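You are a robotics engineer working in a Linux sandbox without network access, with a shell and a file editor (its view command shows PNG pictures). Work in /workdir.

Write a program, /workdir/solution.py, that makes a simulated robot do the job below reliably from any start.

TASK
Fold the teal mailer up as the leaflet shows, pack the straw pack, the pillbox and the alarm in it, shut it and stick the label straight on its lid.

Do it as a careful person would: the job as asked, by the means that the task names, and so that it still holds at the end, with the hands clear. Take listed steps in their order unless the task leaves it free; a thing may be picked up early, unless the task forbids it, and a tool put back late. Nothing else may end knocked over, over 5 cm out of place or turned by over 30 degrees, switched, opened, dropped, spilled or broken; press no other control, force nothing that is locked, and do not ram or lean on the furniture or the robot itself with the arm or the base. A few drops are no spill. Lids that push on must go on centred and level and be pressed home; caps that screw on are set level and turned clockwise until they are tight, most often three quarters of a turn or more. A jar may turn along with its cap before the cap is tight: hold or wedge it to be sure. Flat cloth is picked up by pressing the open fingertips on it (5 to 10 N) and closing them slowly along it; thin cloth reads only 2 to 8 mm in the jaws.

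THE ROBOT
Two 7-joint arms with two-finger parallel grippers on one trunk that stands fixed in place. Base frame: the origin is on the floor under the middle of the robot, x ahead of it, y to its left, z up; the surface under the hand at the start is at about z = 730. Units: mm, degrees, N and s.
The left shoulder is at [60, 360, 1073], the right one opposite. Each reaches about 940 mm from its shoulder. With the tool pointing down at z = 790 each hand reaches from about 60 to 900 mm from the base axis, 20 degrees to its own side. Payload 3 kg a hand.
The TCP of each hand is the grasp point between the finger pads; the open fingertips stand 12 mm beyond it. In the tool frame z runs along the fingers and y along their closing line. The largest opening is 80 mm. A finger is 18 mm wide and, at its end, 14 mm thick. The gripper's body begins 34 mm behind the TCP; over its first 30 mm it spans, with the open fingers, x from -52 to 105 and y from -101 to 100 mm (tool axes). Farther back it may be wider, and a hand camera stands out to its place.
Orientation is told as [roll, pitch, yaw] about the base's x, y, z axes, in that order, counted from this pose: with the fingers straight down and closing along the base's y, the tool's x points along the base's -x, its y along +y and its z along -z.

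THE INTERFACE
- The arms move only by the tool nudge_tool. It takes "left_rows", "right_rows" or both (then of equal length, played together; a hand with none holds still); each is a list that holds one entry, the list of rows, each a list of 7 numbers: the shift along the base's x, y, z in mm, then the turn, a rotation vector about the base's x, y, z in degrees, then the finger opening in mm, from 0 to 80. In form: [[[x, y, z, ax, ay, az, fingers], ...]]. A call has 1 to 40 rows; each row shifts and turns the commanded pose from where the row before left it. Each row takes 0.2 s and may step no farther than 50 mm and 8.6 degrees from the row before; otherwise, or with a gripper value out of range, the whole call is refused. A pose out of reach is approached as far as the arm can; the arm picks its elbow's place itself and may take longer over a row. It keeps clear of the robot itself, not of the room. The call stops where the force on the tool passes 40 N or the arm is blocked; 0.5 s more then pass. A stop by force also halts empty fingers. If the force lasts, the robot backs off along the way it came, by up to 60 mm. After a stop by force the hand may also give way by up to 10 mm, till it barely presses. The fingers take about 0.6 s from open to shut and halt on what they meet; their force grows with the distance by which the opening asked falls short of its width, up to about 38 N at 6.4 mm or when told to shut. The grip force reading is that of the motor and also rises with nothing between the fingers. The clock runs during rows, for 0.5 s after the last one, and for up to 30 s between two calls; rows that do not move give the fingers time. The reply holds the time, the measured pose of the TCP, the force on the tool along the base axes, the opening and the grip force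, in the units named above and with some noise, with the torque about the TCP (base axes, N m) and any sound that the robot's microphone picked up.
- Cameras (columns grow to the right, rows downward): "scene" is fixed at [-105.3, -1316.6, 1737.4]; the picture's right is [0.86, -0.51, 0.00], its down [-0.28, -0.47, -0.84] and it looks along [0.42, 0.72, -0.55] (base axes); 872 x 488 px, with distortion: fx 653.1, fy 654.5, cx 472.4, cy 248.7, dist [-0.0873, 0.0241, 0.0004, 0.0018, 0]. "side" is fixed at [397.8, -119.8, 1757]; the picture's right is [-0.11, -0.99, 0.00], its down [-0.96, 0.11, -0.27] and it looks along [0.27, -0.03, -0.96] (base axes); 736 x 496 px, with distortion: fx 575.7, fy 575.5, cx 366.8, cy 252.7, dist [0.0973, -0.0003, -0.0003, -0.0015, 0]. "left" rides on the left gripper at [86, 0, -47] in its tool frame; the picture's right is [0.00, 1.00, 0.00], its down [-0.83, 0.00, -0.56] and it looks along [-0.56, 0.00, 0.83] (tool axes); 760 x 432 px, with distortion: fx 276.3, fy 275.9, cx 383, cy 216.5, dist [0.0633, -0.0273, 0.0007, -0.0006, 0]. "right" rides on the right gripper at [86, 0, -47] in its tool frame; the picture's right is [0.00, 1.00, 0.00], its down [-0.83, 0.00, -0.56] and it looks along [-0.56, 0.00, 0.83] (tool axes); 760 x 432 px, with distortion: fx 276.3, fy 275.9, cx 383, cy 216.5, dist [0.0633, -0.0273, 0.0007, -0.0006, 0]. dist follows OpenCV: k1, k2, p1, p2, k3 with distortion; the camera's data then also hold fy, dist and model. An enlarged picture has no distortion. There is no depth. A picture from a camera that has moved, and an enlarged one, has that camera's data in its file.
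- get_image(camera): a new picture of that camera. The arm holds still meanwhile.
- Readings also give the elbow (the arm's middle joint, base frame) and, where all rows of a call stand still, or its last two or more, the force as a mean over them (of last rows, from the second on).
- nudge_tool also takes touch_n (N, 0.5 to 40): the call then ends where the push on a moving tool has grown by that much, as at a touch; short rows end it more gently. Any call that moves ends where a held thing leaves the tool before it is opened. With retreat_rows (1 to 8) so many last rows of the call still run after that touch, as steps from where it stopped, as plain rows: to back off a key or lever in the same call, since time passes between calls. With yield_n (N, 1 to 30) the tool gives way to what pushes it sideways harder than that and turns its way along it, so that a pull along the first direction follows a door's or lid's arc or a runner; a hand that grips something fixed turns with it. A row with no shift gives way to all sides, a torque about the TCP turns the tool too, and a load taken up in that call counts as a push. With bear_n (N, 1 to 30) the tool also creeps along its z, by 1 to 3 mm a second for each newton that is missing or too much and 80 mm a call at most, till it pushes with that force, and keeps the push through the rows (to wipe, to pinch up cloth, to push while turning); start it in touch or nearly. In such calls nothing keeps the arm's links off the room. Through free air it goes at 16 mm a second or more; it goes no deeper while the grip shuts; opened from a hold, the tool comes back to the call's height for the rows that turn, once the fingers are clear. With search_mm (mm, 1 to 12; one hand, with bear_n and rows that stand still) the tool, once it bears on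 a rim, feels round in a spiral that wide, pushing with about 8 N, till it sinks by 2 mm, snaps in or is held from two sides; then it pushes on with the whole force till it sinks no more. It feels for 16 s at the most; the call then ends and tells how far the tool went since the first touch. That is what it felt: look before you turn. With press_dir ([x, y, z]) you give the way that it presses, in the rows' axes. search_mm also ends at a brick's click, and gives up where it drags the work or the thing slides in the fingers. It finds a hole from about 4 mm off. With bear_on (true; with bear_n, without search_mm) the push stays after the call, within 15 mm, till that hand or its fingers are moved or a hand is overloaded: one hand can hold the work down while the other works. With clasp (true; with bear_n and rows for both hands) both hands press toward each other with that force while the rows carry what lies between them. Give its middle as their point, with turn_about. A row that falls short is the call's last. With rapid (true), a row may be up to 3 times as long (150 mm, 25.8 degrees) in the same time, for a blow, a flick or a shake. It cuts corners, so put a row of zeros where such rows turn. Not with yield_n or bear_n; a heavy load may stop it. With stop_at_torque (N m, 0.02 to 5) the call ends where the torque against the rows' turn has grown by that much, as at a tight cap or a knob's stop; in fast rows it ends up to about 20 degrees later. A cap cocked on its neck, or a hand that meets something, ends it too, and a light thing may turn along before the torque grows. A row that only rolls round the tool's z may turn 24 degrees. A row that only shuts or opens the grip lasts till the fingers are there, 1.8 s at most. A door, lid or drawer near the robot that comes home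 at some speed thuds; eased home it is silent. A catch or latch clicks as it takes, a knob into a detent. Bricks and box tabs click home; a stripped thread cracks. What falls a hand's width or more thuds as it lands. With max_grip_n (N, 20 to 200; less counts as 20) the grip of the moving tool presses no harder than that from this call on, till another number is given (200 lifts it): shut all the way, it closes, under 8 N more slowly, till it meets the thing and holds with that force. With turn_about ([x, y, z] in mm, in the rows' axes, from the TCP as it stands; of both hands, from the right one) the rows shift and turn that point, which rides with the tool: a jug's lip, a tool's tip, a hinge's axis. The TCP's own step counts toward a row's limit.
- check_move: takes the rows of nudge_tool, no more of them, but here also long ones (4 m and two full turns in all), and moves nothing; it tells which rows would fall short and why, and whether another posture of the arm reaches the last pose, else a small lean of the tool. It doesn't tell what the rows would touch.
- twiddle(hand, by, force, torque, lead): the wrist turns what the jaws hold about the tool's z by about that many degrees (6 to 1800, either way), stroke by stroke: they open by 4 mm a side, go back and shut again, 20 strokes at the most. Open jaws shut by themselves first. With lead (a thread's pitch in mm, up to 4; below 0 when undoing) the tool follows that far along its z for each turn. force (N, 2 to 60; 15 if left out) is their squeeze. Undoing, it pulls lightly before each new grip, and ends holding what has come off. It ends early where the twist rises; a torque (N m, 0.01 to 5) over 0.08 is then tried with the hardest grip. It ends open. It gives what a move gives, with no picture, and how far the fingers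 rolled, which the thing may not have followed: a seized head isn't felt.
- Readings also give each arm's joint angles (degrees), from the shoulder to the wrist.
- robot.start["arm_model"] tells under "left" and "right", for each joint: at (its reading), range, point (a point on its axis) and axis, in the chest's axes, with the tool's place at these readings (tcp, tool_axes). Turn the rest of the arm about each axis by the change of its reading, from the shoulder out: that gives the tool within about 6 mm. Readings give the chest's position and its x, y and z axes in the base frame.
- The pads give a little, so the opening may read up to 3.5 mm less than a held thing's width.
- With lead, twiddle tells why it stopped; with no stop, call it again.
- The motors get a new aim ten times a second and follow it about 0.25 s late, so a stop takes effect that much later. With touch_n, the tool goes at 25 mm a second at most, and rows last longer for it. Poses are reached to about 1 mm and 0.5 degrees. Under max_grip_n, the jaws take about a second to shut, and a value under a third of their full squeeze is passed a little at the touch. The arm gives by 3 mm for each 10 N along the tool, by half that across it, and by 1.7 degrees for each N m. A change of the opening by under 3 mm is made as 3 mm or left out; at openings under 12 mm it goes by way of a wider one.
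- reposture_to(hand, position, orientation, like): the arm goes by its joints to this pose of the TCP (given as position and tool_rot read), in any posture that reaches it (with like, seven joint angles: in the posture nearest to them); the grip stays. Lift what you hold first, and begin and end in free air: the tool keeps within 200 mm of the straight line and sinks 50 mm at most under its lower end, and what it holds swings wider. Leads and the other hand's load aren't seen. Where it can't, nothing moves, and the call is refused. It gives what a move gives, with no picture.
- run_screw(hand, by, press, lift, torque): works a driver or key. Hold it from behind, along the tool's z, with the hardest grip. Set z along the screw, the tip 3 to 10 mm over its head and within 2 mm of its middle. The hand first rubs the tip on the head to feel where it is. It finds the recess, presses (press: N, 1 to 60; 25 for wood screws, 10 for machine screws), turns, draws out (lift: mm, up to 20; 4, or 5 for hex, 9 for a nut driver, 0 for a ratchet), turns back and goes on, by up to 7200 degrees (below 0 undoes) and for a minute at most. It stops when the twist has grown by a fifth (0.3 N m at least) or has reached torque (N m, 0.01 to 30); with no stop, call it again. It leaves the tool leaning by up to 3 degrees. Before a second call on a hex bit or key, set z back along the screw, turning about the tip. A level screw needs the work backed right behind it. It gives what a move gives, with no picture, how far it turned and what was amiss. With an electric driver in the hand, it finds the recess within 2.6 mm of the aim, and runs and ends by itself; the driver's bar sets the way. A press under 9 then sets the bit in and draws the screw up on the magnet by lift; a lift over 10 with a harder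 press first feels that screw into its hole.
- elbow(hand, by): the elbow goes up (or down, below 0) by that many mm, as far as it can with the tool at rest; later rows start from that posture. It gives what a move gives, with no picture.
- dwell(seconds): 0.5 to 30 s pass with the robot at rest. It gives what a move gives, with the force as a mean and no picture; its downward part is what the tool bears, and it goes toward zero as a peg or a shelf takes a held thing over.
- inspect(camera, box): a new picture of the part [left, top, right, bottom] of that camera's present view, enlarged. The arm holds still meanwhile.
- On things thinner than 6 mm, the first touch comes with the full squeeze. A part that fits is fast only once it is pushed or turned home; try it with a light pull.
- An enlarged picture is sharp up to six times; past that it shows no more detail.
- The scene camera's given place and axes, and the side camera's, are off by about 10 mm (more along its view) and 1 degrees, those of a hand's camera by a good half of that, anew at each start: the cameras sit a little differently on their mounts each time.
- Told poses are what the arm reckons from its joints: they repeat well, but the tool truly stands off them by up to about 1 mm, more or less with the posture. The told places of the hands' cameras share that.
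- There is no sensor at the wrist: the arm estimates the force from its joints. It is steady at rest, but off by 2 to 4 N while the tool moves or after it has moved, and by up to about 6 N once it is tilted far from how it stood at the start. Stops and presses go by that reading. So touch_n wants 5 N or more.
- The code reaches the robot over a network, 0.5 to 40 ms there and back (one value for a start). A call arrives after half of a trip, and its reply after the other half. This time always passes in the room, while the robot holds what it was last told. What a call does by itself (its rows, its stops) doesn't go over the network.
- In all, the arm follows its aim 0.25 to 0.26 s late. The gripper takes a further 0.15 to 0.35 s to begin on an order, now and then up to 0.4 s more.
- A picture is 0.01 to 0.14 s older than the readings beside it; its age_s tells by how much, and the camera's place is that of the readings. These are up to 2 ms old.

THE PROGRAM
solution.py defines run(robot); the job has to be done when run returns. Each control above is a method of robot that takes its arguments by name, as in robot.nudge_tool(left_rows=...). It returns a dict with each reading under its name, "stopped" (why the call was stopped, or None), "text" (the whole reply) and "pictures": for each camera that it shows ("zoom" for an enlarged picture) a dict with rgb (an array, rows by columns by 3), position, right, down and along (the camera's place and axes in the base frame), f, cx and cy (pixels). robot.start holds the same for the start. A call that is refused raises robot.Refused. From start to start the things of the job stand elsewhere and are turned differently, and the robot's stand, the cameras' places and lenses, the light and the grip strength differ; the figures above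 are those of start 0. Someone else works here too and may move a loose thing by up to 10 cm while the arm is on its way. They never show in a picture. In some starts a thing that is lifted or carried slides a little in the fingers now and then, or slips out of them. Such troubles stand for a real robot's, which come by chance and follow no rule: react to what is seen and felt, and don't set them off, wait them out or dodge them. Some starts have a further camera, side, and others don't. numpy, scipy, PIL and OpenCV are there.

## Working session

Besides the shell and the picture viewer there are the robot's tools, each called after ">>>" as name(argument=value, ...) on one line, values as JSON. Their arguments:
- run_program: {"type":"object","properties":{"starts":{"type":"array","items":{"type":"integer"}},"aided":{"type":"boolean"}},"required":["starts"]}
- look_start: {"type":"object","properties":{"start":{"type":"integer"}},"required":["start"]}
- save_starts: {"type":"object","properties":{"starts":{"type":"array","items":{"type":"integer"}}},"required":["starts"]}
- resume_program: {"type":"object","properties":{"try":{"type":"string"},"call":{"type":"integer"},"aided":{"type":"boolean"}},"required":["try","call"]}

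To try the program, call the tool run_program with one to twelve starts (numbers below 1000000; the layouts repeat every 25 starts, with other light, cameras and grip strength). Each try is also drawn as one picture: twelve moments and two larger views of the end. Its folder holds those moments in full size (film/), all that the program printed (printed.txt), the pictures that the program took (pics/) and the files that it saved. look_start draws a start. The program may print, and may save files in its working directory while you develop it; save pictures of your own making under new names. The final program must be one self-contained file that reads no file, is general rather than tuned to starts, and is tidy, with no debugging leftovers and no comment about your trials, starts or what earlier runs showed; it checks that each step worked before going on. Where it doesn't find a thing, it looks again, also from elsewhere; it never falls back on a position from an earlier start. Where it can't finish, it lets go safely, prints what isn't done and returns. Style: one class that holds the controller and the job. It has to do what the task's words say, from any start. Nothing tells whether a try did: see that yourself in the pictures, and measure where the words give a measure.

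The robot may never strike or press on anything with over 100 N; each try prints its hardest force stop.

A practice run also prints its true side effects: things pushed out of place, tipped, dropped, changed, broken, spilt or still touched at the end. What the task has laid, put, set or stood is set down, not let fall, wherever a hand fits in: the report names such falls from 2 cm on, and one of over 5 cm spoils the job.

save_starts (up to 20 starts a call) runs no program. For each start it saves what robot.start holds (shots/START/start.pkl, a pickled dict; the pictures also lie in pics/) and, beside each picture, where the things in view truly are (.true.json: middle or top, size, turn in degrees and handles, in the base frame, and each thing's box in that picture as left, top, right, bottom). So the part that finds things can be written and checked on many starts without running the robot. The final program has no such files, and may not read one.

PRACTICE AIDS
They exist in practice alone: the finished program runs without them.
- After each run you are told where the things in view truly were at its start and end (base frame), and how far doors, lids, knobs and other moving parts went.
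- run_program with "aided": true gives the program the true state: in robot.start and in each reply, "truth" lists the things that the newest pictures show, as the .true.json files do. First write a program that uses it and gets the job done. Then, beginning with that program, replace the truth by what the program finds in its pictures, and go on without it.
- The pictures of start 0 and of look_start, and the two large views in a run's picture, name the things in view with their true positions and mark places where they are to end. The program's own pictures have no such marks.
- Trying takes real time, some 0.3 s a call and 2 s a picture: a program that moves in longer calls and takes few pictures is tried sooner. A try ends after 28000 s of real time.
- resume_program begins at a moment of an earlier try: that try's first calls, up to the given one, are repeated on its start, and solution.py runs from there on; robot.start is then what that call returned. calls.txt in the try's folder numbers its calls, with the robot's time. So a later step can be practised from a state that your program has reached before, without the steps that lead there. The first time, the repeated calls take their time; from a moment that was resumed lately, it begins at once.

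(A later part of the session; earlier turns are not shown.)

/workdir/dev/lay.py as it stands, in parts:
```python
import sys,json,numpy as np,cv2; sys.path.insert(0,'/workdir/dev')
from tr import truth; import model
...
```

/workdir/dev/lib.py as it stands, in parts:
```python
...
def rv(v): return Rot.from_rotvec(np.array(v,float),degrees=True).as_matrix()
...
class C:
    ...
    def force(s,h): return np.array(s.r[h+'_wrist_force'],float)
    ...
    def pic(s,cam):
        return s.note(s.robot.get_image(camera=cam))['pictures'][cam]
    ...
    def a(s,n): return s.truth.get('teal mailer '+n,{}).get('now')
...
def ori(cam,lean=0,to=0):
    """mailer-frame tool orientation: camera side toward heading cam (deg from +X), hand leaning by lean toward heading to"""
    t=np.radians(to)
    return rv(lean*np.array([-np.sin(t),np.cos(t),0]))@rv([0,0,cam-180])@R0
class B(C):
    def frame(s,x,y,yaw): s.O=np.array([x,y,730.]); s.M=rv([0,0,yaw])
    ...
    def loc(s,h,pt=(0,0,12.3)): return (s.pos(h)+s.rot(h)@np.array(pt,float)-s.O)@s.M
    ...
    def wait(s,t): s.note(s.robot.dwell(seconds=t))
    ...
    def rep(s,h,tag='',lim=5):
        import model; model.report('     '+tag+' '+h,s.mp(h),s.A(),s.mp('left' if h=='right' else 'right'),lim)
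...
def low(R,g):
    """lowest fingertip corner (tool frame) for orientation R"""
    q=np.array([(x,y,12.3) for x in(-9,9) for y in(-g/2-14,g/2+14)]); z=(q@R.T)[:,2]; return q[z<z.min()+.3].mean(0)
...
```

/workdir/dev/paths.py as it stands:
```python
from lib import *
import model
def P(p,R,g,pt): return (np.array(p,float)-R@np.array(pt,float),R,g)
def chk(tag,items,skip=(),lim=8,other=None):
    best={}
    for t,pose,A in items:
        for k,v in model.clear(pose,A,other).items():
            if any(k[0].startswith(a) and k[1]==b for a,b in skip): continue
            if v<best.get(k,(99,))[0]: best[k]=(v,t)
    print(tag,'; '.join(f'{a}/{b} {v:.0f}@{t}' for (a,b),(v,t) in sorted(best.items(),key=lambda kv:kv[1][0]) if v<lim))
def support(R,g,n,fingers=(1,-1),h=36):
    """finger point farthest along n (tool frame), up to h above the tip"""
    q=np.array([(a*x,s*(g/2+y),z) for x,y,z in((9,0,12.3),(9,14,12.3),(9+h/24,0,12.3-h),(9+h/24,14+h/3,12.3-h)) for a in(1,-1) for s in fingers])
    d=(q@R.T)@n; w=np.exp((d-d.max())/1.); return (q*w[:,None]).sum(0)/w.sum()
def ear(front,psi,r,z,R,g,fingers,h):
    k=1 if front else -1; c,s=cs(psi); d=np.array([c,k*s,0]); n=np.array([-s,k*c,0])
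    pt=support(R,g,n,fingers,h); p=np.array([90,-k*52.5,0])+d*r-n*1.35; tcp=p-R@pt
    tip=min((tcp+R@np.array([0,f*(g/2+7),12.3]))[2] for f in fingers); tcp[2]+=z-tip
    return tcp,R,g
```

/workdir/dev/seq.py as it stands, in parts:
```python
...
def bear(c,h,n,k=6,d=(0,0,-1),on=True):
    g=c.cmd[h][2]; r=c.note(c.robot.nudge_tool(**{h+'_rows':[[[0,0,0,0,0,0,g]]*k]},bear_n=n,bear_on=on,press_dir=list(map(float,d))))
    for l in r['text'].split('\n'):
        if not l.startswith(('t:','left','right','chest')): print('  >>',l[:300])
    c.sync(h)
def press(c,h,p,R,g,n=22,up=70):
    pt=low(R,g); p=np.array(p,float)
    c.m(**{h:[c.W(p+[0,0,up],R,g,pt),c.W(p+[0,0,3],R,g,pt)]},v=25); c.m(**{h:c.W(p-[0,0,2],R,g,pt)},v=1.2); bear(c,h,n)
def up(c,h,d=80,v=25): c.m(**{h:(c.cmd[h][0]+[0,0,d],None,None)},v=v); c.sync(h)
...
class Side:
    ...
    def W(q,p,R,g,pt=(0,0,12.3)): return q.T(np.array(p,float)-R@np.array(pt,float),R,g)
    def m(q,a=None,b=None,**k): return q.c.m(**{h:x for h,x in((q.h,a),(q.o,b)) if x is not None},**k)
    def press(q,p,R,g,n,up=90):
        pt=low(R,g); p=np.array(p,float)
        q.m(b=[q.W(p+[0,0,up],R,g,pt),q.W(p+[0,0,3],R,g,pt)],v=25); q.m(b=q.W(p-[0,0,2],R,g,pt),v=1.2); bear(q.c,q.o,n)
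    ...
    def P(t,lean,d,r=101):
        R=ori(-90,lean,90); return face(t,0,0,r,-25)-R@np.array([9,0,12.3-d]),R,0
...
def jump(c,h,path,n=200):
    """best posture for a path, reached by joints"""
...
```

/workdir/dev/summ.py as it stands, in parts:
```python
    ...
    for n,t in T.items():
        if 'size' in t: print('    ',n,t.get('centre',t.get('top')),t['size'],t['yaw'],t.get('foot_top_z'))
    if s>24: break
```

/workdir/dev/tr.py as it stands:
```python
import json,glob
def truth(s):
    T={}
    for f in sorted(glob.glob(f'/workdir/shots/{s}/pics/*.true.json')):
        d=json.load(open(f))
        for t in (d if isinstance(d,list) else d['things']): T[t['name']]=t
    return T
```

View /workdir/pics/t.png

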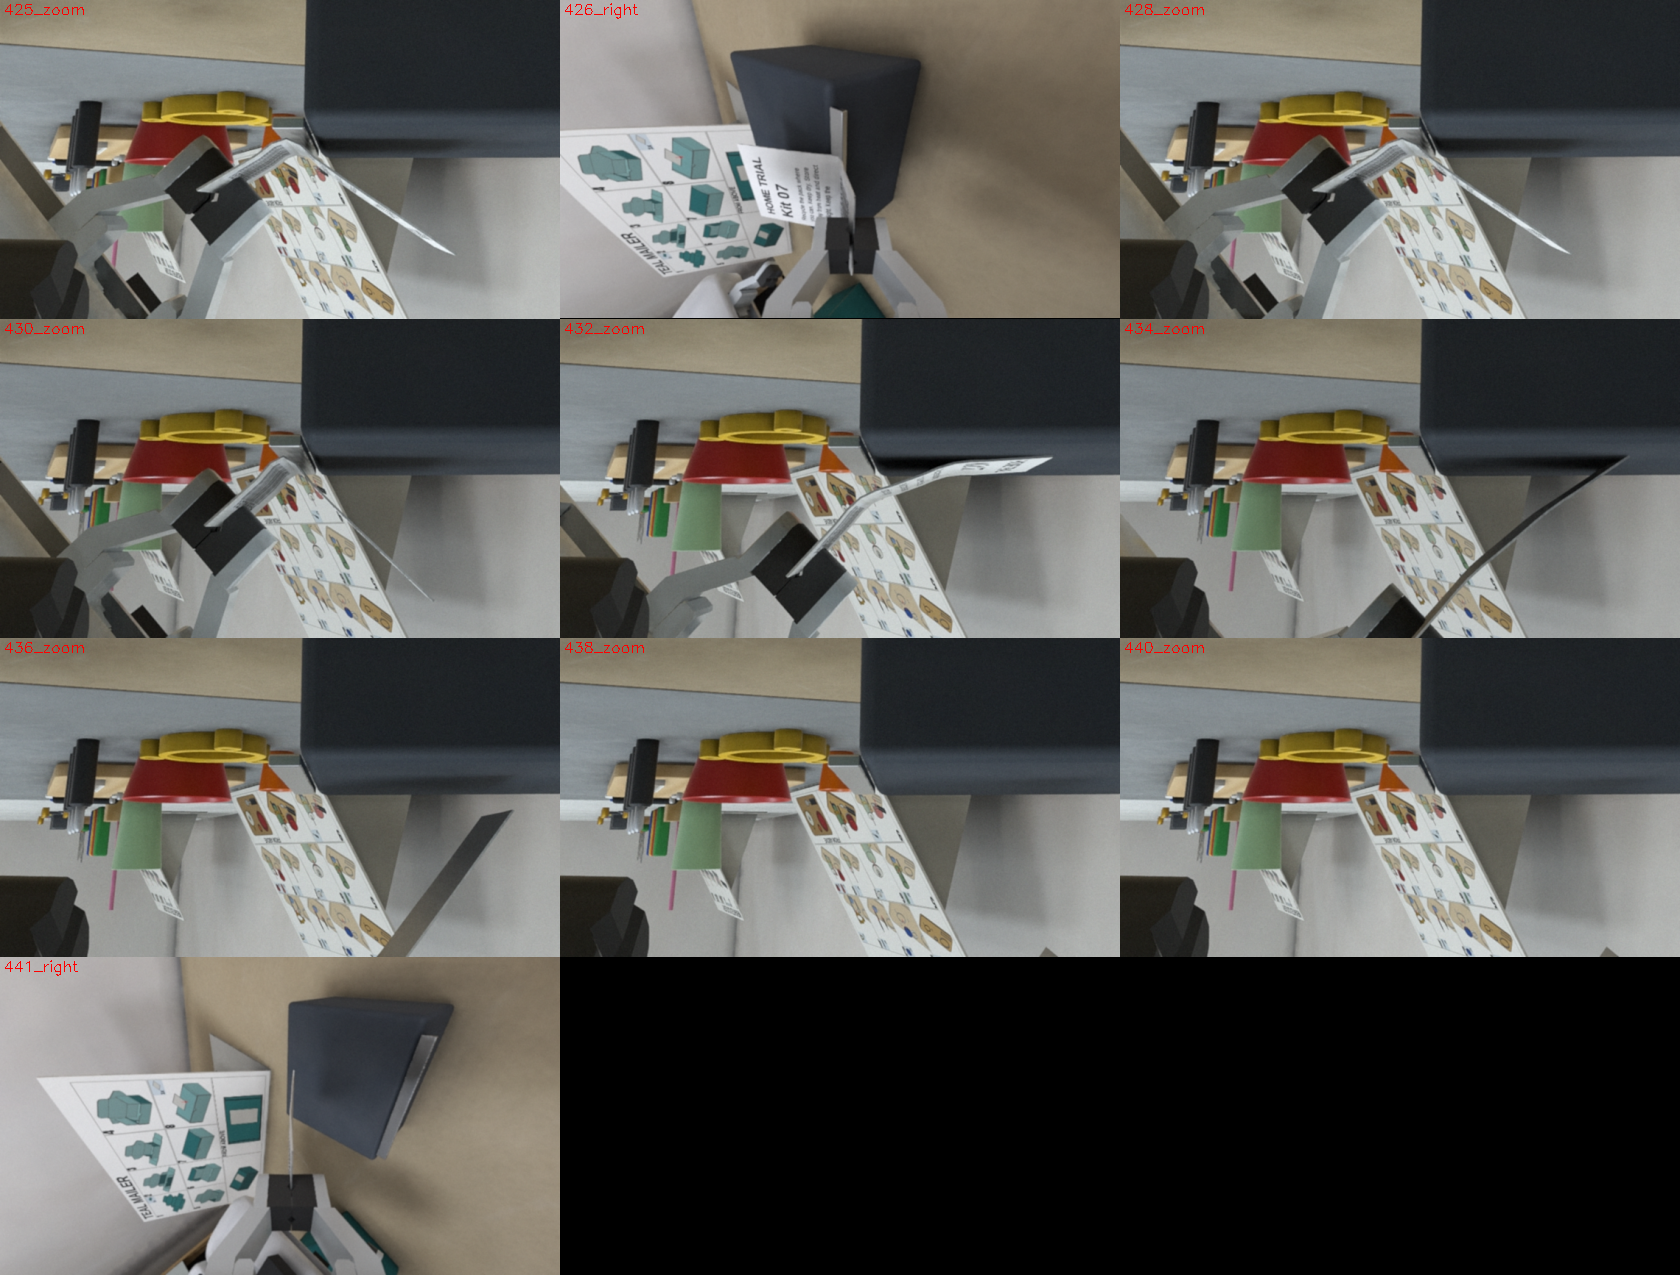

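```bash
cd /workdir; tail -2 runs/058_start6/calls.txt; cat > solution.py <<'E'
import sys,time; sys.path.insert(0,'/workdir/dev')
from seq import *
def run(robot):
    c=B(robot); c.frame(496.5,-11,-91)
    def lab(tag,cam='left'):
        c.pic(cam); t=c.truth['label']; print(tag,c.r['t'],c.loc('right'),c.force('right')@c.M,c.r['right_gripper_width'],c.loc('left'),c.force('left')@c.M,(np.array(t['centre'])-c.O)@c.M,t['yaw'],t['tilt'],t['foot_top_z'],c.a('lid'))
    try:
        c.cmd['right'][2]=0
        R=ori(0,52,-90); P=lambda y,z,g=0,R=R:c.W((21,y,65.7+z),R,g)
        up(c,'left',120); c.m(left=c.W((-200,60,220),ori(180),0)); up(c,'right',60)
        path=[P(-12,130),P(-12,52),P(-26,20),P(-70,30),P(-70,130)]
        jump(c,'right',path); c.cmd['right'][2]=0
        c.m(left=c.W((-130,10,130),ori(180,25,180),80))
        c.m(right=P(-12,56),v=15); lab('over')
        for y,z in((-12,47),(-22,34),(-26.4,21)): c.m(right=P(y,z),v=3); lab('lay')
        L=ori(90,32,90); Q=lambda y,z:c.W((21,y,65.7+z),L,0,low(L,0))
        c.m(left=[c.W((-130,60,170),ori(135,25,135),0),Q(90,80),Q(32,14)],v=25); c.m(left=Q(32,-1),v=2); bear(c,'left',10); lab('press','right'); c.rep('left')
        c.m(right=[P(-26.4+4,21+5,13)]*4); lab('open','right')
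        for y,z in((-28,28),(-40,30),(-60,34)): c.m(right=P(y,z,13),v=3); lab('off','right')
        c.m(right=P(-70,130,13)); up(c,'left',60); lab('end')
    except Abort: c.pic('scene')
E
```

```text
369 786.6 s inspect
370 786.6 s get_image
```

>>> resume_program(try="058_start6", call=369, aided=true)

```text
start 6: the program ran to its end; ended at 819 s after 28 calls; force stops 1, the hardest at 40 N; side effects: none; picture: runs/059_start6/film.png
truly, at the start (base frame, mm): teal mailer middle [420.0, -37.0, 731.0], turned -94.0 degrees; straw pack middle [598.0, 343.0, 738.0], turned -98.0 degrees; teal mailer inside top [424.0, -38.0, 733.0], turned -94.0 degrees; pillbox middle [693.0, 340.0, 738.0], turned 52.0 degrees; alarm middle [385.0, 362.0, 737.0], turned -114.0 degrees; label middle [622.0, -354.0, 805.0], turned -68.0 degrees; teal mailer left inner wall middle [432.0, 156.0, 731.0], turned to -0.0 degrees (shut 90.0, open 0.0); teal mailer back wall middle [503.0, -43.0, 731.0], turned to -0.0 degrees (shut 90.0, open 0.0); teal mailer right back ear middle [494.0, -155.0, 731.0], turned to 0.0 degrees (shut 90.0, open 0.0); teal mailer left wall top middle [430.0, 122.0, 731.0], turned to -0.0 degrees (shut 90.0, open 0.0); teal mailer right outer wall middle [412.0, -162.0, 731.0], turned to -0.0 degrees (shut 90.0, open 0.0); teal mailer lid middle [584.0, -48.0, 731.0], turned to -0.0 degrees (shut 90.0, open 0.0); teal mailer right lid wing middle [577.0, -153.0, 731.0], turned to 0.0 degrees (shut 90.0, open 0.0); teal mailer left outer wall middle [428.0, 87.0, 731.0], turned to -0.0 degrees (shut 90.0, open 0.0); teal mailer right wall top middle [410.0, -197.0, 731.0], turned to -0.0 degrees (shut 90.0, open 0.0);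 teal mailer front wall middle [337.0, -32.0, 731.0], turned to 0.0 degrees (shut 90.0, open 0.0)
truly, at the end (base frame, mm): teal mailer middle [496.0, -11.0, 731.0], turned -91.0 degrees; straw pack middle [501.0, -10.0, 741.0], turned -91.0 degrees; label middle [498.0, -33.0, 807.0], turned -90.0 degrees; teal mailer lid middle [498.0, -11.0, 805.0], turned to 77.3 degrees (shut 90.0, open 0.0); teal mailer right wall top middle [495.0, -101.0, 794.0], turned to 94.1 degrees (shut 90.0, open 0.0); teal mailer back wall middle [547.0, -11.0, 763.0], turned to 90.8 degrees (shut 90.0, open 0.0); teal mailer right lid wing middle [492.0, -89.0, 783.0], turned to 99.9 degrees (shut 90.0, open 0.0); teal mailer tuck flap middle [448.0, -10.0, 787.0], turned to 99.9 degrees (shut 90.0, open 0.0); teal mailer right inner wall middle [495.0, -97.0, 763.0], turned to 85.3 degrees (shut 90.0, open 0.0); teal mailer right outer wall middle [495.0, -104.0, 763.0], turned to 89.6 degrees (shut 90.0, open 0.0); teal mailer left lid wing middle [494.0, 69.0, 782.0], turned to 96.0 degrees (shut 90.0, open 0.0); teal mailer left wall top middle [497.0, 79.0, 795.0], turned to 88.3 degrees (shut 90.0, open 0.0); teal mailer front wall middle [444.0, -10.0, 763.0], turned to 89.4 degrees (shut 90.0, open 0.0); teal mailer right front ear middle [466.0, -101.0, 762.0], turned to 89.4 degrees (shut 90.0, open 0.0); teal mailer left inner wall middle [497.0, 75.0, 764.0], turned to 91.0 degrees (shut 90.0, open 0.0); teal mailer left outer wall middle [497.0, 83.0, 763.0], turned to 89.6 degrees (shut 90.0, open 0.0)
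truly, parts that move: teal mailer left inner wall turns from 90 (shut) to 0 (open) degrees: -0 at the start, -0 to 91 on the way, 91 at the end; teal mailer back wall turns from 90 (shut) to 0 (open) degrees: -0 at the start, -0 to 91.1 on the way, 90.8 at the end; teal mailer right back ear turns from 90 (shut) to 0 (open) degrees: 0 at the start, 0 to 0 on the way, 0 at the end; teal mailer left wall top turns from 90 (shut) to 0 (open) degrees: -0 at the start, -0 to 88.4 on the way, 88.3 at the end; teal mailer right outer wall turns from 90 (shut) to 0 (open) degrees: -0 at the start, -0 to 89.6 on the way, 89.6 at the end; teal mailer lid turns from 90 (shut) to 0 (open) degrees: -0 at the start, -0 to 91.5 on the way, 77.3 at the end; teal mailer right lid wing turns from 90 (shut) to 0 (open) degrees: 0 at the start, 0 to 100 on the way, 99.9 at the end; teal mailer left outer wall turns from 90 (shut) to 0 (open) degrees: -0 at the start, -0 to 89.6 on the way, 89.6 at the end
jump [ -11.    8.   55.  141. -104.   40.   44.] 26.0 118.0
  repost 4.0 [ 1.3 -0.3 -1.5 -0.1 -0.2 -0.7  0.1] 
over 798.9 [ 21.4 -11.6 121. ] [ 1.7 -1.5 -1.4] 0.3 [-130.4   10.6  130.2] [ 0.  -1.5  1.6] [ 20.8  10.9 100. ] -91.0 43 [803.0, 857.0] 90.2
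lay 800.0 [ 21.1 -12.  112. ] [ 2.4 -0.6 -1.3] 0.3 [-130.4   10.6  130.4] [ 0.3 -1.6  2.2] [20.8 11.9 92. ] -91.0 41 [796.0, 848.0] 90.1
lay 801.8 [ 22.3 -22.3  98.9] [ 1.3  0.6 -1. ] 0.3 [-130.4   10.8  130.3] [ 0.5 -1.2  1.8] [21.9  5.9 86. ] -90.0 26 [798.0, 835.0] 77.0
lay 803.3 [ 21.4 -27.2  85.8] [ 1.8 -0.7 -0.3] 0.3 [-130.3   10.9  130.2] [ 0.9 -0.8  2.7] [22.   2.9 79. ] -90.0 7 [797.0, 822.0] 83.2
  >> stops so far: 1, the hardest at 40 N
press 811.1 [ 21.6 -26.3  85.7] [ 1.9  1.7 -2.6] 0.3 [21.6 24.4 71.1] [-1.4 -3.7  7.9] [22.   2.9 79. ] -90.0 20 [795.0, 822.0] 89.7
      left f-/lid 0.8; f+/lid 0.8
open 812.5 [ 21.3 -23.5  90.8] [ 2.8 -1.  -2.5] 13.2 [21.7 24.6 70.7] [-3.2 -3.1  9.3] [22.   2.9 78. ] -90.0 22 [794.0, 821.0] 91.5
off 813.4 [ 21.4 -28.7  93.2] [ 1.2 -0.2 -2.7] 13.2 [21.7 24.6 70.7] [-3.5 -3.6  9.4] [22.   2.9 77. ] -90.0 21 [794.0, 820.0] 91.5
off 814.9 [ 22.3 -40.5  95.2] [ 1.7 -2.2 -0.8] 13.2 [21.7 24.7 70.7] [-2.1 -4.4 10.7] [22.  -0.1 65. ] -90.0 3 [794.0, 796.0] 91.5
off 816.9 [ 22.4 -61.3  98.7] [ 2.8 -1.6 -0.8] 13.2 [21.8 24.9 70.7] [-1.9 -3.7 11. ] [22.  -0.1 65. ] -90.0 3 [794.0, 796.0] 91.5
end 819.1 [ 21.9 -71.  195.4] [ 1.3 -1.4  0.4] 13.2 [ 20.6  24.8 127.1] [-0.2 -1.1  1.5] [22.   1.9 77. ] -90.0 12 [798.0, 815.0] 77.3
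```

```bash
cd /workdir; tail -1 runs/059_start6/calls.txt; cat > solution.py <<'E'
import sys,time; sys.path.insert(0,'/workdir/dev')
from seq import *
def run(robot):
    c=B(robot); c.frame(496.5,-11,-91); N=['lid','tuck flap','back wall','front wall']
    def lab(tag):
        c.pic('left'); t=c.truth['label']; print(tag,c.r['t'],c.loc('left'),c.force('left')@c.M,[c.a(n) for n in N],t['foot_top_z'],t['tilt'])
    try:
        up(c,'right',80); c.m(right=c.W((250,-50,230),ori(0,30,-60),0)); 
        c.m(left=[c.W((-20,0,160),ori(180),0)])
        for X,Y,f,T,v in((-30,-40,12,5,3),(21,-30,10,1,3),(21,25,10,1,3),(-30,25,10,1,25),(-30,-40,25,10,1)):
            L=ori(180); Q=lambda z:c.W((X,Y,65.7+z),L,0)
            c.m(left=[Q(50),Q(25)],v=20); c.m(left=Q(0),v=3); bear(c,'left',f,6,on=False); lab(f'press {X} {Y}'); c.wait(T)
            up(c,'left',8,v); lab('  8'); up(c,'left',25,v*3); lab('  33'); c.wait(3); lab('  later')
    except Abort: c.pic('scene')
E
```

```text
397 819.1 s get_image
```

>>> resume_program(try="059_start6", call=397, aided=true)

```text
start 6: the program ran to its end; ended at 905 s after 58 calls; force stops 0; side effects: none; picture: runs/060_start6/film.png
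truly, at the start (base frame, mm): teal mailer middle [420.0, -37.0, 731.0], turned -94.0 degrees; straw pack middle [598.0, 343.0, 738.0], turned -98.0 degrees; teal mailer inside top [424.0, -38.0, 733.0], turned -94.0 degrees; pillbox middle [693.0, 340.0, 738.0], turned 52.0 degrees; alarm middle [385.0, 362.0, 737.0], turned -114.0 degrees; label middle [622.0, -354.0, 805.0], turned -68.0 degrees; teal mailer left inner wall middle [432.0, 156.0, 731.0], turned to -0.0 degrees (shut 90.0, open 0.0); teal mailer back wall middle [503.0, -43.0, 731.0], turned to -0.0 degrees (shut 90.0, open 0.0); teal mailer right back ear middle [494.0, -155.0, 731.0], turned to 0.0 degrees (shut 90.0, open 0.0); teal mailer left wall top middle [430.0, 122.0, 731.0], turned to -0.0 degrees (shut 90.0, open 0.0); teal mailer right outer wall middle [412.0, -162.0, 731.0], turned to -0.0 degrees (shut 90.0, open 0.0); teal mailer lid middle [584.0, -48.0, 731.0], turned to -0.0 degrees (shut 90.0, open 0.0); teal mailer right lid wing middle [577.0, -153.0, 731.0], turned to 0.0 degrees (shut 90.0, open 0.0); teal mailer left outer wall middle [428.0, 87.0, 731.0], turned to -0.0 degrees (shut 90.0, open 0.0); teal mailer right wall top middle [410.0, -197.0, 731.0], turned to -0.0 degrees (shut 90.0, open 0.0); teal mailer front wall middle [337.0, -32.0, 731.0], turned to 0.0 degrees (shut 90.0, open 0.0)
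truly, at the end (base frame, mm): teal mailer middle [498.0, -13.0, 731.0], turned -91.0 degrees; label middle [499.0, -34.0, 796.0], turned -91.0 degrees; teal mailer lid middle [499.0, -13.0, 794.0], turned to 90.3 degrees (shut 90.0, open 0.0); teal mailer tuck flap middle [449.0, -12.0, 765.0], turned to 89.3 degrees (shut 90.0, open 0.0); teal mailer front wall middle [446.0, -12.0, 763.0], turned to 89.9 degrees (shut 90.0, open 0.0); teal mailer left wall top middle [500.0, 77.0, 795.0], turned to 87.8 degrees (shut 90.0, open 0.0); teal mailer left lid wing middle [501.0, 67.0, 771.0], turned to 96.0 degrees (shut 90.0, open 0.0); teal mailer left front ear middle [471.0, 78.0, 762.0], turned to 89.4 degrees (shut 90.0, open 0.0); teal mailer left inner wall middle [500.0, 74.0, 764.0], turned to 91.6 degrees (shut 90.0, open 0.0); teal mailer left outer wall middle [500.0, 81.0, 763.0], turned to 89.6 degrees (shut 90.0, open 0.0); teal mailer back wall middle [549.0, -14.0, 763.0], turned to 90.4 degrees (shut 90.0, open 0.0); teal mailer right lid wing middle [498.0, -91.0, 771.0], turned to 99.9 degrees (shut 90.0, open 0.0); teal mailer right wall top middle [496.0, -103.0, 794.0], turned to 93.5 degrees (shut 90.0, open 0.0); teal mailer right inner wall middle [496.0, -99.0, 763.0], turned to 85.8 degrees (shut 90.0, open 0.0); teal mailer right outer wall middle [496.0, -106.0, 763.0], turned to 89.6 degrees (shut 90.0, open 0.0); label feeder middle [664.0, -337.0, 767.0], turned -68.0 degrees
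truly, parts that move: teal mailer left inner wall turns from 90 (shut) to 0 (open) degrees: -0 at the start, -0 to 91.6 on the way, 91.6 at the end; teal mailer back wall turns from 90 (shut) to 0 (open) degrees: -0 at the start, -0 to 91.2 on the way, 90.4 at the end; teal mailer right back ear turns from 90 (shut) to 0 (open) degrees: 0 at the start, 0 to 0 on the way, 0 at the end; teal mailer left wall top turns from 90 (shut) to 0 (open) degrees: -0 at the start, -0 to 88.4 on the way, 87.8 at the end; teal mailer right outer wall turns from 90 (shut) to 0 (open) degrees: -0 at the start, -0 to 89.6 on the way, 89.6 at the end; teal mailer lid turns from 90 (shut) to 0 (open) degrees: -0 at the start, -0 to 91.5 on the way, 90.3 at the end; teal mailer right lid wing turns from 90 (shut) to 0 (open) degrees: 0 at the start, 0 to 100 on the way, 99.9 at the end; teal mailer left outer wall turns from 90 (shut) to 0 (open) degrees: -0 at the start, -0 to 89.6 on the way, 89.6 at the end
  >> stops so far: 1, the hardest at 40 N
press -30 -40 831.1 [-28.9 -41.1  63.9] [-2.7 -4.  13.4] [90.7, 89.0, 90.7, 89.7] [794.0, 797.0] 1
  8 837.7 [-29.9 -40.7  67.9] [-0.1 -0.7  0. ] [90.6, 89.0, 90.7, 89.7] [794.0, 797.0] 1
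  33 838.8 [-29.3 -41.2  92.2] [-0.9 -0.5  1. ] [90.6, 89.0, 90.7, 89.7] [794.0, 797.0] 1
  later 842.4 [-29.1 -41.2  92.2] [-0.8 -0.7  1. ] [90.6, 89.0, 90.7, 89.7] [794.0, 797.0] 1
  >> stops so far: 1, the hardest at 40 N
press 21 -30 847.9 [ 21.8 -29.9  63.2] [-3.2 -3.3  9.3] [91.5, 88.1, 91.2, 89.2] [792.0, 796.0] 3
  8 850.6 [ 21.6 -29.6  66.5] [-0.1 -0.8  0.1] [91.4, 88.2, 91.1, 89.3] [792.0, 796.0] 3
  33 851.7 [ 20.7 -30.   91.2] [-1.  -1.2 -0.2] [91.4, 88.2, 91.1, 89.3] [792.0, 796.0] 3
  later 855.2 [ 20.9 -30.   91.2] [-0.9 -1.3  0. ] [91.4, 88.2, 91.1, 89.3] [792.0, 796.0] 3
  >> stops so far: 1, the hardest at 40 N
press 21 25 861.0 [21.4 26.1 65.8] [-2.4 -2.4  9.9] [91.5, 88.1, 90.9, 89.3] [792.0, 796.0] 2
  8 863.6 [21.  25.3 70.5] [0.5 0.1 1.1] [83.0, 95.9, 91.0, 89.4] [797.0, 806.0] 6
  33 864.9 [21.3 25.1 94.9] [ 0.8 -1.1  0.6] [82.3, 96.5, 91.0, 89.4] [797.0, 807.0] 7
  later 868.5 [21.4 25.1 94.9] [ 0.3 -1.2  0.9] [82.3, 96.5, 91.0, 89.4] [797.0, 807.0] 7
  >> stops so far: 1, the hardest at 40 N
press -30 25 874.0 [-29.7  25.   65. ] [-4.  -5.1 11. ] [91.5, 88.1, 90.9, 89.4] [792.0, 796.0] 2
  8 876.3 [-29.5  25.5  68.5] [-0.1 -1.4  1. ] [85.5, 93.8, 90.9, 89.4] [797.0, 802.0] 4
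  33 877.0 [-30.1  25.6  92.8] [-0.8 -0.3  0. ] [82.3, 96.5, 90.9, 89.4] [797.0, 807.0] 7
  later 880.5 [-29.9  25.5  92.8] [-0.5 -0.6  0.1] [82.3, 96.5, 90.9, 89.4] [797.0, 807.0] 7
  >> stops so far: 1, the hardest at 40 N
press -30 -40 886.3 [-30.3 -39.6  63.4] [-5.9 -5.3 24.5] [91.5, 88.2, 90.1, 90.3] [793.0, 796.0] 2
  8 899.0 [-29.  -39.2  64. ] [-0.6 -0.3  8.4] [91.2, 88.4, 90.3, 90.0] [794.0, 797.0] 2
  33 901.3 [-29.5 -40.5  86.5] [-0.9 -1.4  0.7] [90.3, 89.3, 90.4, 89.9] [795.0, 797.0] 1
  later 904.8 [-29.5 -40.4  86.4] [-0.6 -1.3  0.5] [90.3, 89.3, 90.4, 89.9] [795.0, 797.0] 1
```

```bash
cd /workdir
cat runs/025_start6/solution.py | head -40; python - <<'E'
import pickle,numpy as np
for s in range(25):
    D=pickle.load(open(f'shots/{s}/start.pkl','rb')); print(s,D['left_position'],D['left_tool_rot'],D['right_position'],D['right_tool_rot'],D['chest position'],round(D['pictures']['left']['f']),D['pictures']['left']['rgb'].shape)
print({k:v for k,v in D['pictures']['left'].items() if k!='rgb'}); print(list(D))
E
cat dev/lay.py
```

```text
import sys,time; sys.path.insert(0,'/workdir/dev')
from seq import *
def run(robot):
    c=B(robot); c.frame(420,-37,-94)
    try:
        c.m(left=c.W((-220,50,200),ori(180),0),right=c.W((220,50,200),ori(0),0)); c.pic('side'); c.fine()
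        w=lambda l,r,z:dict(left=c.W((*l,z),ori(180),0),right=c.W((*r,z),ori(0),0))
        c.m(**w((-157,-78),(157,78),5)); c.m(**w((-157,-78),(157,78),.8),v=1); c.m(**w((-147.5,-68),(147.5,68),.8),v=3); c.st('in','lr')
        for k in(3,):
            c.frame(420-18*k,-37+12*k,-94+4*k/3); c.m(**w((-147.5,-68),(147.5,68),.8),v=4); c.st('mv','lr')
        c.m(**w((-152,-73),(152,73),2),v=4); c.m(**w((-152,-73),(152,73),100))
        s_front(c); s_back(c)
    except Abort: pass
    c.pic('scene')
0 [563.5, 126.8, 976.5] [0.0, 0.0, 0.0] [473.9, -258.6, 1036.5] [0.0, 0.0, 0.0] [-0.1, 0.0, 1072.9] 276 (432, 760, 3)
1 [487.6, 307.5, 1008.8] [0.0, 0.1, 0.0] [406.1, -57.7, 1059.5] [0.0, 0.0, 0.0] [-0.0, 0.1, 1073.0] 276 (432, 760, 3)
2 [548.8, 187.7, 993.2] [0.0, 0.0, 0.0] [496.9, -249.3, 981.5] [0.0, 0.0, -0.1] [-0.1, -0.0, 1073.0] 276 (432, 760, 3)
3 [510.5, 306.3, 975.7] [0.0, 0.0, 0.0] [669.7, -180.0, 966.9] [0.0, 0.0, 0.0] [0.0, -0.1, 1073.1] 276 (432, 760, 3)
4 [605.6, 182.8, 1005.3] [0.0, 0.0, 0.0] [512.7, -258.2, 985.0] [0.0, 0.0, 0.0] [-0.1, 0.1, 1073.0] 276 (432, 760, 3)
5 [502.4, 454.8, 1034.4] [0.0, 0.1, 0.0] [636.4, -39.9, 1002.6] [0.3, 0.1, -0.2] [-0.2, -0.0, 1073.0] 276 (432, 760, 3)
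6 [470.8, 237.3, 1061.7] [-0.1, 0.0, 0.2] [479.1, -80.1, 1072.5] [0.0, 0.0, 0.0] [0.1, -0.0, 1073.0] 276 (432, 760, 3)
7 [627.6, 216.2, 1052.9] [0.0, 0.0, 0.1] [556.2, -211.7, 1050.1] [0.0, 0.0, -0.1] [-0.1, -0.1, 1073.0] 276 (432, 760, 3)
8 [528.4, 266.8, 993.3] [0.0, 0.0, -0.1] [493.6, -174.6, 1056.9] [0.0, 0.1, -0.1] [0.0, 0.1, 1072.9] 276 (432, 760, 3)
9 [474.9, 257.1, 1016.2] [0.0, 0.0, -0.1] [615.7, -189.5, 987.3] [0.0, 0.0, 0.0] [-0.1, 0.0, 1072.9] 276 (432, 760, 3)
10 [509.8, 398.0, 970.7] [0.0, 0.0, 0.0] [659.9, -172.5, 975.1] [0.0, 0.0, 0.0] [0.0, -0.0, 1073.0] 276 (432, 760, 3)
11 [578.5, 331.6, 977.9] [0.0, 0.0, -0.1] [514.9, -152.1, 1075.3] [0.0, 0.0, 0.0] [-0.0, -0.0, 1073.1] 276 (432, 760, 3)
12 [596.8, 284.4, 1052.3] [0.0, 0.0, 0.0] [563.2, -240.9, 971.4] [0.0, 0.0, 0.1] [-0.1, 0.0, 1073.1] 276 (432, 760, 3)
13 [584.1, 341.3, 1000.2] [0.0, 0.0, 0.0] [553.5, -144.1, 1065.2] [0.0, 0.0, 0.0] [-0.2, 0.0, 1073.0] 276 (432, 760, 3)
14 [510.8, 230.2, 1063.6] [0.0, 0.0, 0.0] [557.2, -240.0, 986.3] [0.0, 0.0, 0.0] [-0.1, 0.0, 1073.2] 276 (432, 760, 3)
15 [504.6, 131.6, 970.9] [0.0, 0.0, 0.0] [503.7, -241.3, 1040.1] [0.0, 0.1, 0.0] [0.0, -0.0, 1073.2] 276 (432, 760, 3)
16 [404.0, 357.0, 977.8] [0.0, 0.0, 0.0] [581.3, -116.4, 1069.3] [0.0, 0.0, 0.0] [-0.1, 0.0, 1073.0] 276 (432, 760, 3)
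17 [603.0, 214.9, 1072.8] [0.0, 0.0, 0.0] [602.7, -329.4, 992.8] [0.0, 0.0, 0.1] [0.0, -0.1, 1073.1] 276 (432, 760, 3)
18 [533.5, 176.0, 1067.6] [0.0, 0.0, 0.0] [493.2, -302.0, 977.2] [0.0, 0.0, 0.0] [0.1, -0.0, 1073.1] 276 (432, 760, 3)
19 [488.3, 224.0, 1042.0] [0.3, -0.1, 0.1] [599.7, -320.6, 1072.6] [0.0, 0.0, 0.0] [-0.0, -0.1, 1073.1] 276 (432, 760, 3)
20 [572.8, 397.9, 976.1] [0.0, 0.0, 0.0] [638.0, -156.6, 999.6] [0.0, 0.1, 0.0] [0.0, -0.2, 1072.9] 276 (432, 760, 3)
21 [483.8, 244.8, 1022.3] [0.0, 0.0, 0.0] [517.3, -178.4, 970.7] [0.1, 0.0, -0.1] [0.0, -0.0, 1073.0] 276 (432, 760, 3)
22 [539.0, 173.6, 1070.4] [0.0, 0.0, 0.0] [607.2, -296.7, 987.5] [0.0, 0.0, 0.0] [0.0, 0.1, 1073.0] 276 (432, 760, 3)
23 [562.7, 345.4, 1022.1] [0.0, -0.1, 0.0] [614.2, -203.6, 1021.1] [-0.2, -0.1, -0.1] [-0.0, -0.0, 1073.1] 276 (432, 760, 3)
24 [598.6, 102.3, 981.5] [0.2, 0.0, -0.1] [532.5, -291.5, 1008.8] [0.1, 0.0, -0.1] [-0.2, 0.1, 1072.8] 276 (432, 760, 3)
{'position': array([ 514.4,  102.1, 1025.3]), 'right': array([0.0013, 1.    , 0.0026]), 'down': array([ 0.8272, -0.0025,  0.5619]), 'along': array([ 0.5619,  0.0015, -0.8272]), 'f': 276.3, 'cx': 383.0, 'cy': 216.5, 'fy': 275.9, 'dist': array([ 0.0633, -0.0273,  0.0007, -0.0006,  0.    ]), 'model': 'radial', 'age_s': 0.027}
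['stopped', 'text', 't', 'left_position', 'left_tool_rot', 'left_wrist_force', 'left_ft_torque', 'left_gripper_width', 'left_grasp_force', 'left_joint angles', 'left_elbow', 'right_position', 'right_tool_rot', 'right_wrist_force', 'right_ft_torque', 'right_gripper_width', 'right_grasp_force', 'right_joint angles', 'right_elbow', 'chest position', 'chest axes', 'pictures', 'arm_model']
import sys,json,numpy as np,cv2; sys.path.insert(0,'/workdir/dev')
from tr import truth; import model
ims=[]; k=.27
for s in range(25):
    T=truth(s); c=json.load(open(f'/workdir/shots/{s}/pics/000_side.json')); im=cv2.imread(f'/workdir/shots/{s}/pics/000_side.png')
    u,v=np.meshgrid(np.arange(330),np.arange(230)); P=np.stack([1050-v/k,600-u/k,730+0*u],-1)-c['position']
    q=np.stack([P@c['right'],P@c['down']],-1)/(P@c['along'])[...,None]; r2=(q**2).sum(-1,keepdims=True); d=c.get('dist',[0,0]); q=q*(1+d[0]*r2+d[1]*r2*r2)
    o=cv2.remap(im,(c['cx']+c['f']*q[...,0]).astype('f4'),(c['cy']+c['f']*q[...,1]).astype('f4'),1)
    px=lambda p:np.c_[(600-p[:,1])*k,(1050-p[:,0])*k].astype(np.int32)
    def poly(t,pts,col):
        a=np.radians(t['yaw']); R=np.array([[np.cos(a),-np.sin(a)],[np.sin(a),np.cos(a)]]); p=np.array(pts)@R.T+t['centre'][:2]; cv2.polylines(o,[px(p)],True,col,1); return p
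    for n,v_ in model.PAN.items(): poly(T['teal mailer'],v_[3],(0,255,0))
    rect=lambda a,b,x=0:[(x-a/2,-b/2),(x+a/2,-b/2),(x+a/2,b/2),(x-a/2,b/2)]
    for n in('alarm','pillbox','straw pack','label'): poly(T[n],rect(*T[n]['size'][:2]),(0,0,255))
    poly(T['label'],[(-60,-16),(60,-16),(60,102),(-60,102)],(255,0,0))
    cv2.line(o,(162,0),(162,230),(255,255,255),1); cv2.line(o,(0,int(550*k)),(330,int(550*k)),(255,255,255),1)
    cv2.putText(o,str(s),(3,18),0,.6,(0,255,255),2); ims.append(o)
cv2.imwrite('/workdir/dev/m.png',np.vstack([np.hstack(ims[i:i+5]) for i in range(0,25,5)]))
```

```bash
cd /workdir; cat > solution.py <<'E'
import sys,time,pickle; sys.path.insert(0,'/workdir/dev')
from seq import *
def run(robot):
    c=B(robot); c.frame(0,0,-90); out=[]; t0=time.time()
    def snap(tag,*hs):
        for h in hs:
            p=c.pic(h); out.append(dict(tag=tag,hand=h,pic=p,r={k:v for k,v in c.r.items() if k not in('pictures','truth')},truth=dict(c.truth)))
    try:
        c.m(left=c.W((-200,470,330),ori(-90,20,90),80),right=c.W((200,470,330),ori(-90,20,90),80)); snap('survey','left','right')
        t=c.truth['teal mailer']; m=np.array(t['centre'])+rv([0,0,t['yaw']])@[0,78,0]; X,Y=-m[1],min(m[0],680)
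        c.m(left=c.W((X-130,Y,250),ori(180),80),right=c.W((X+130,Y,250),ori(0),80)); snap('over','left','right')
        c.m(left=c.W((X-160,Y-30,230),ori(135,10,-45),80),right=c.W((X+160,Y-30,230),ori(45,10,-135),80)); snap('diag','left','right')
        L=c.truth['label']['centre']; c.m(left=c.W((-300,500,250),ori(180),80),right=c.W((300,500,250),ori(0),80))
        for i,n in enumerate(('straw pack','pillbox','alarm')):
            p=c.truth[n]['centre']; c.m(left=c.W((-p[1],min(p[0],740),130),ori(-90),80),right=c.W((-L[1],min(L[0],740)-20*i,190-20*i),ori(-90),80)); snap(n,'left')
            if i!=1: snap('label','right')
    except Abort: pass
    pickle.dump(out,open('views.pkl','wb')); print(t0,time.time())
E
```

```text
(no output)
```

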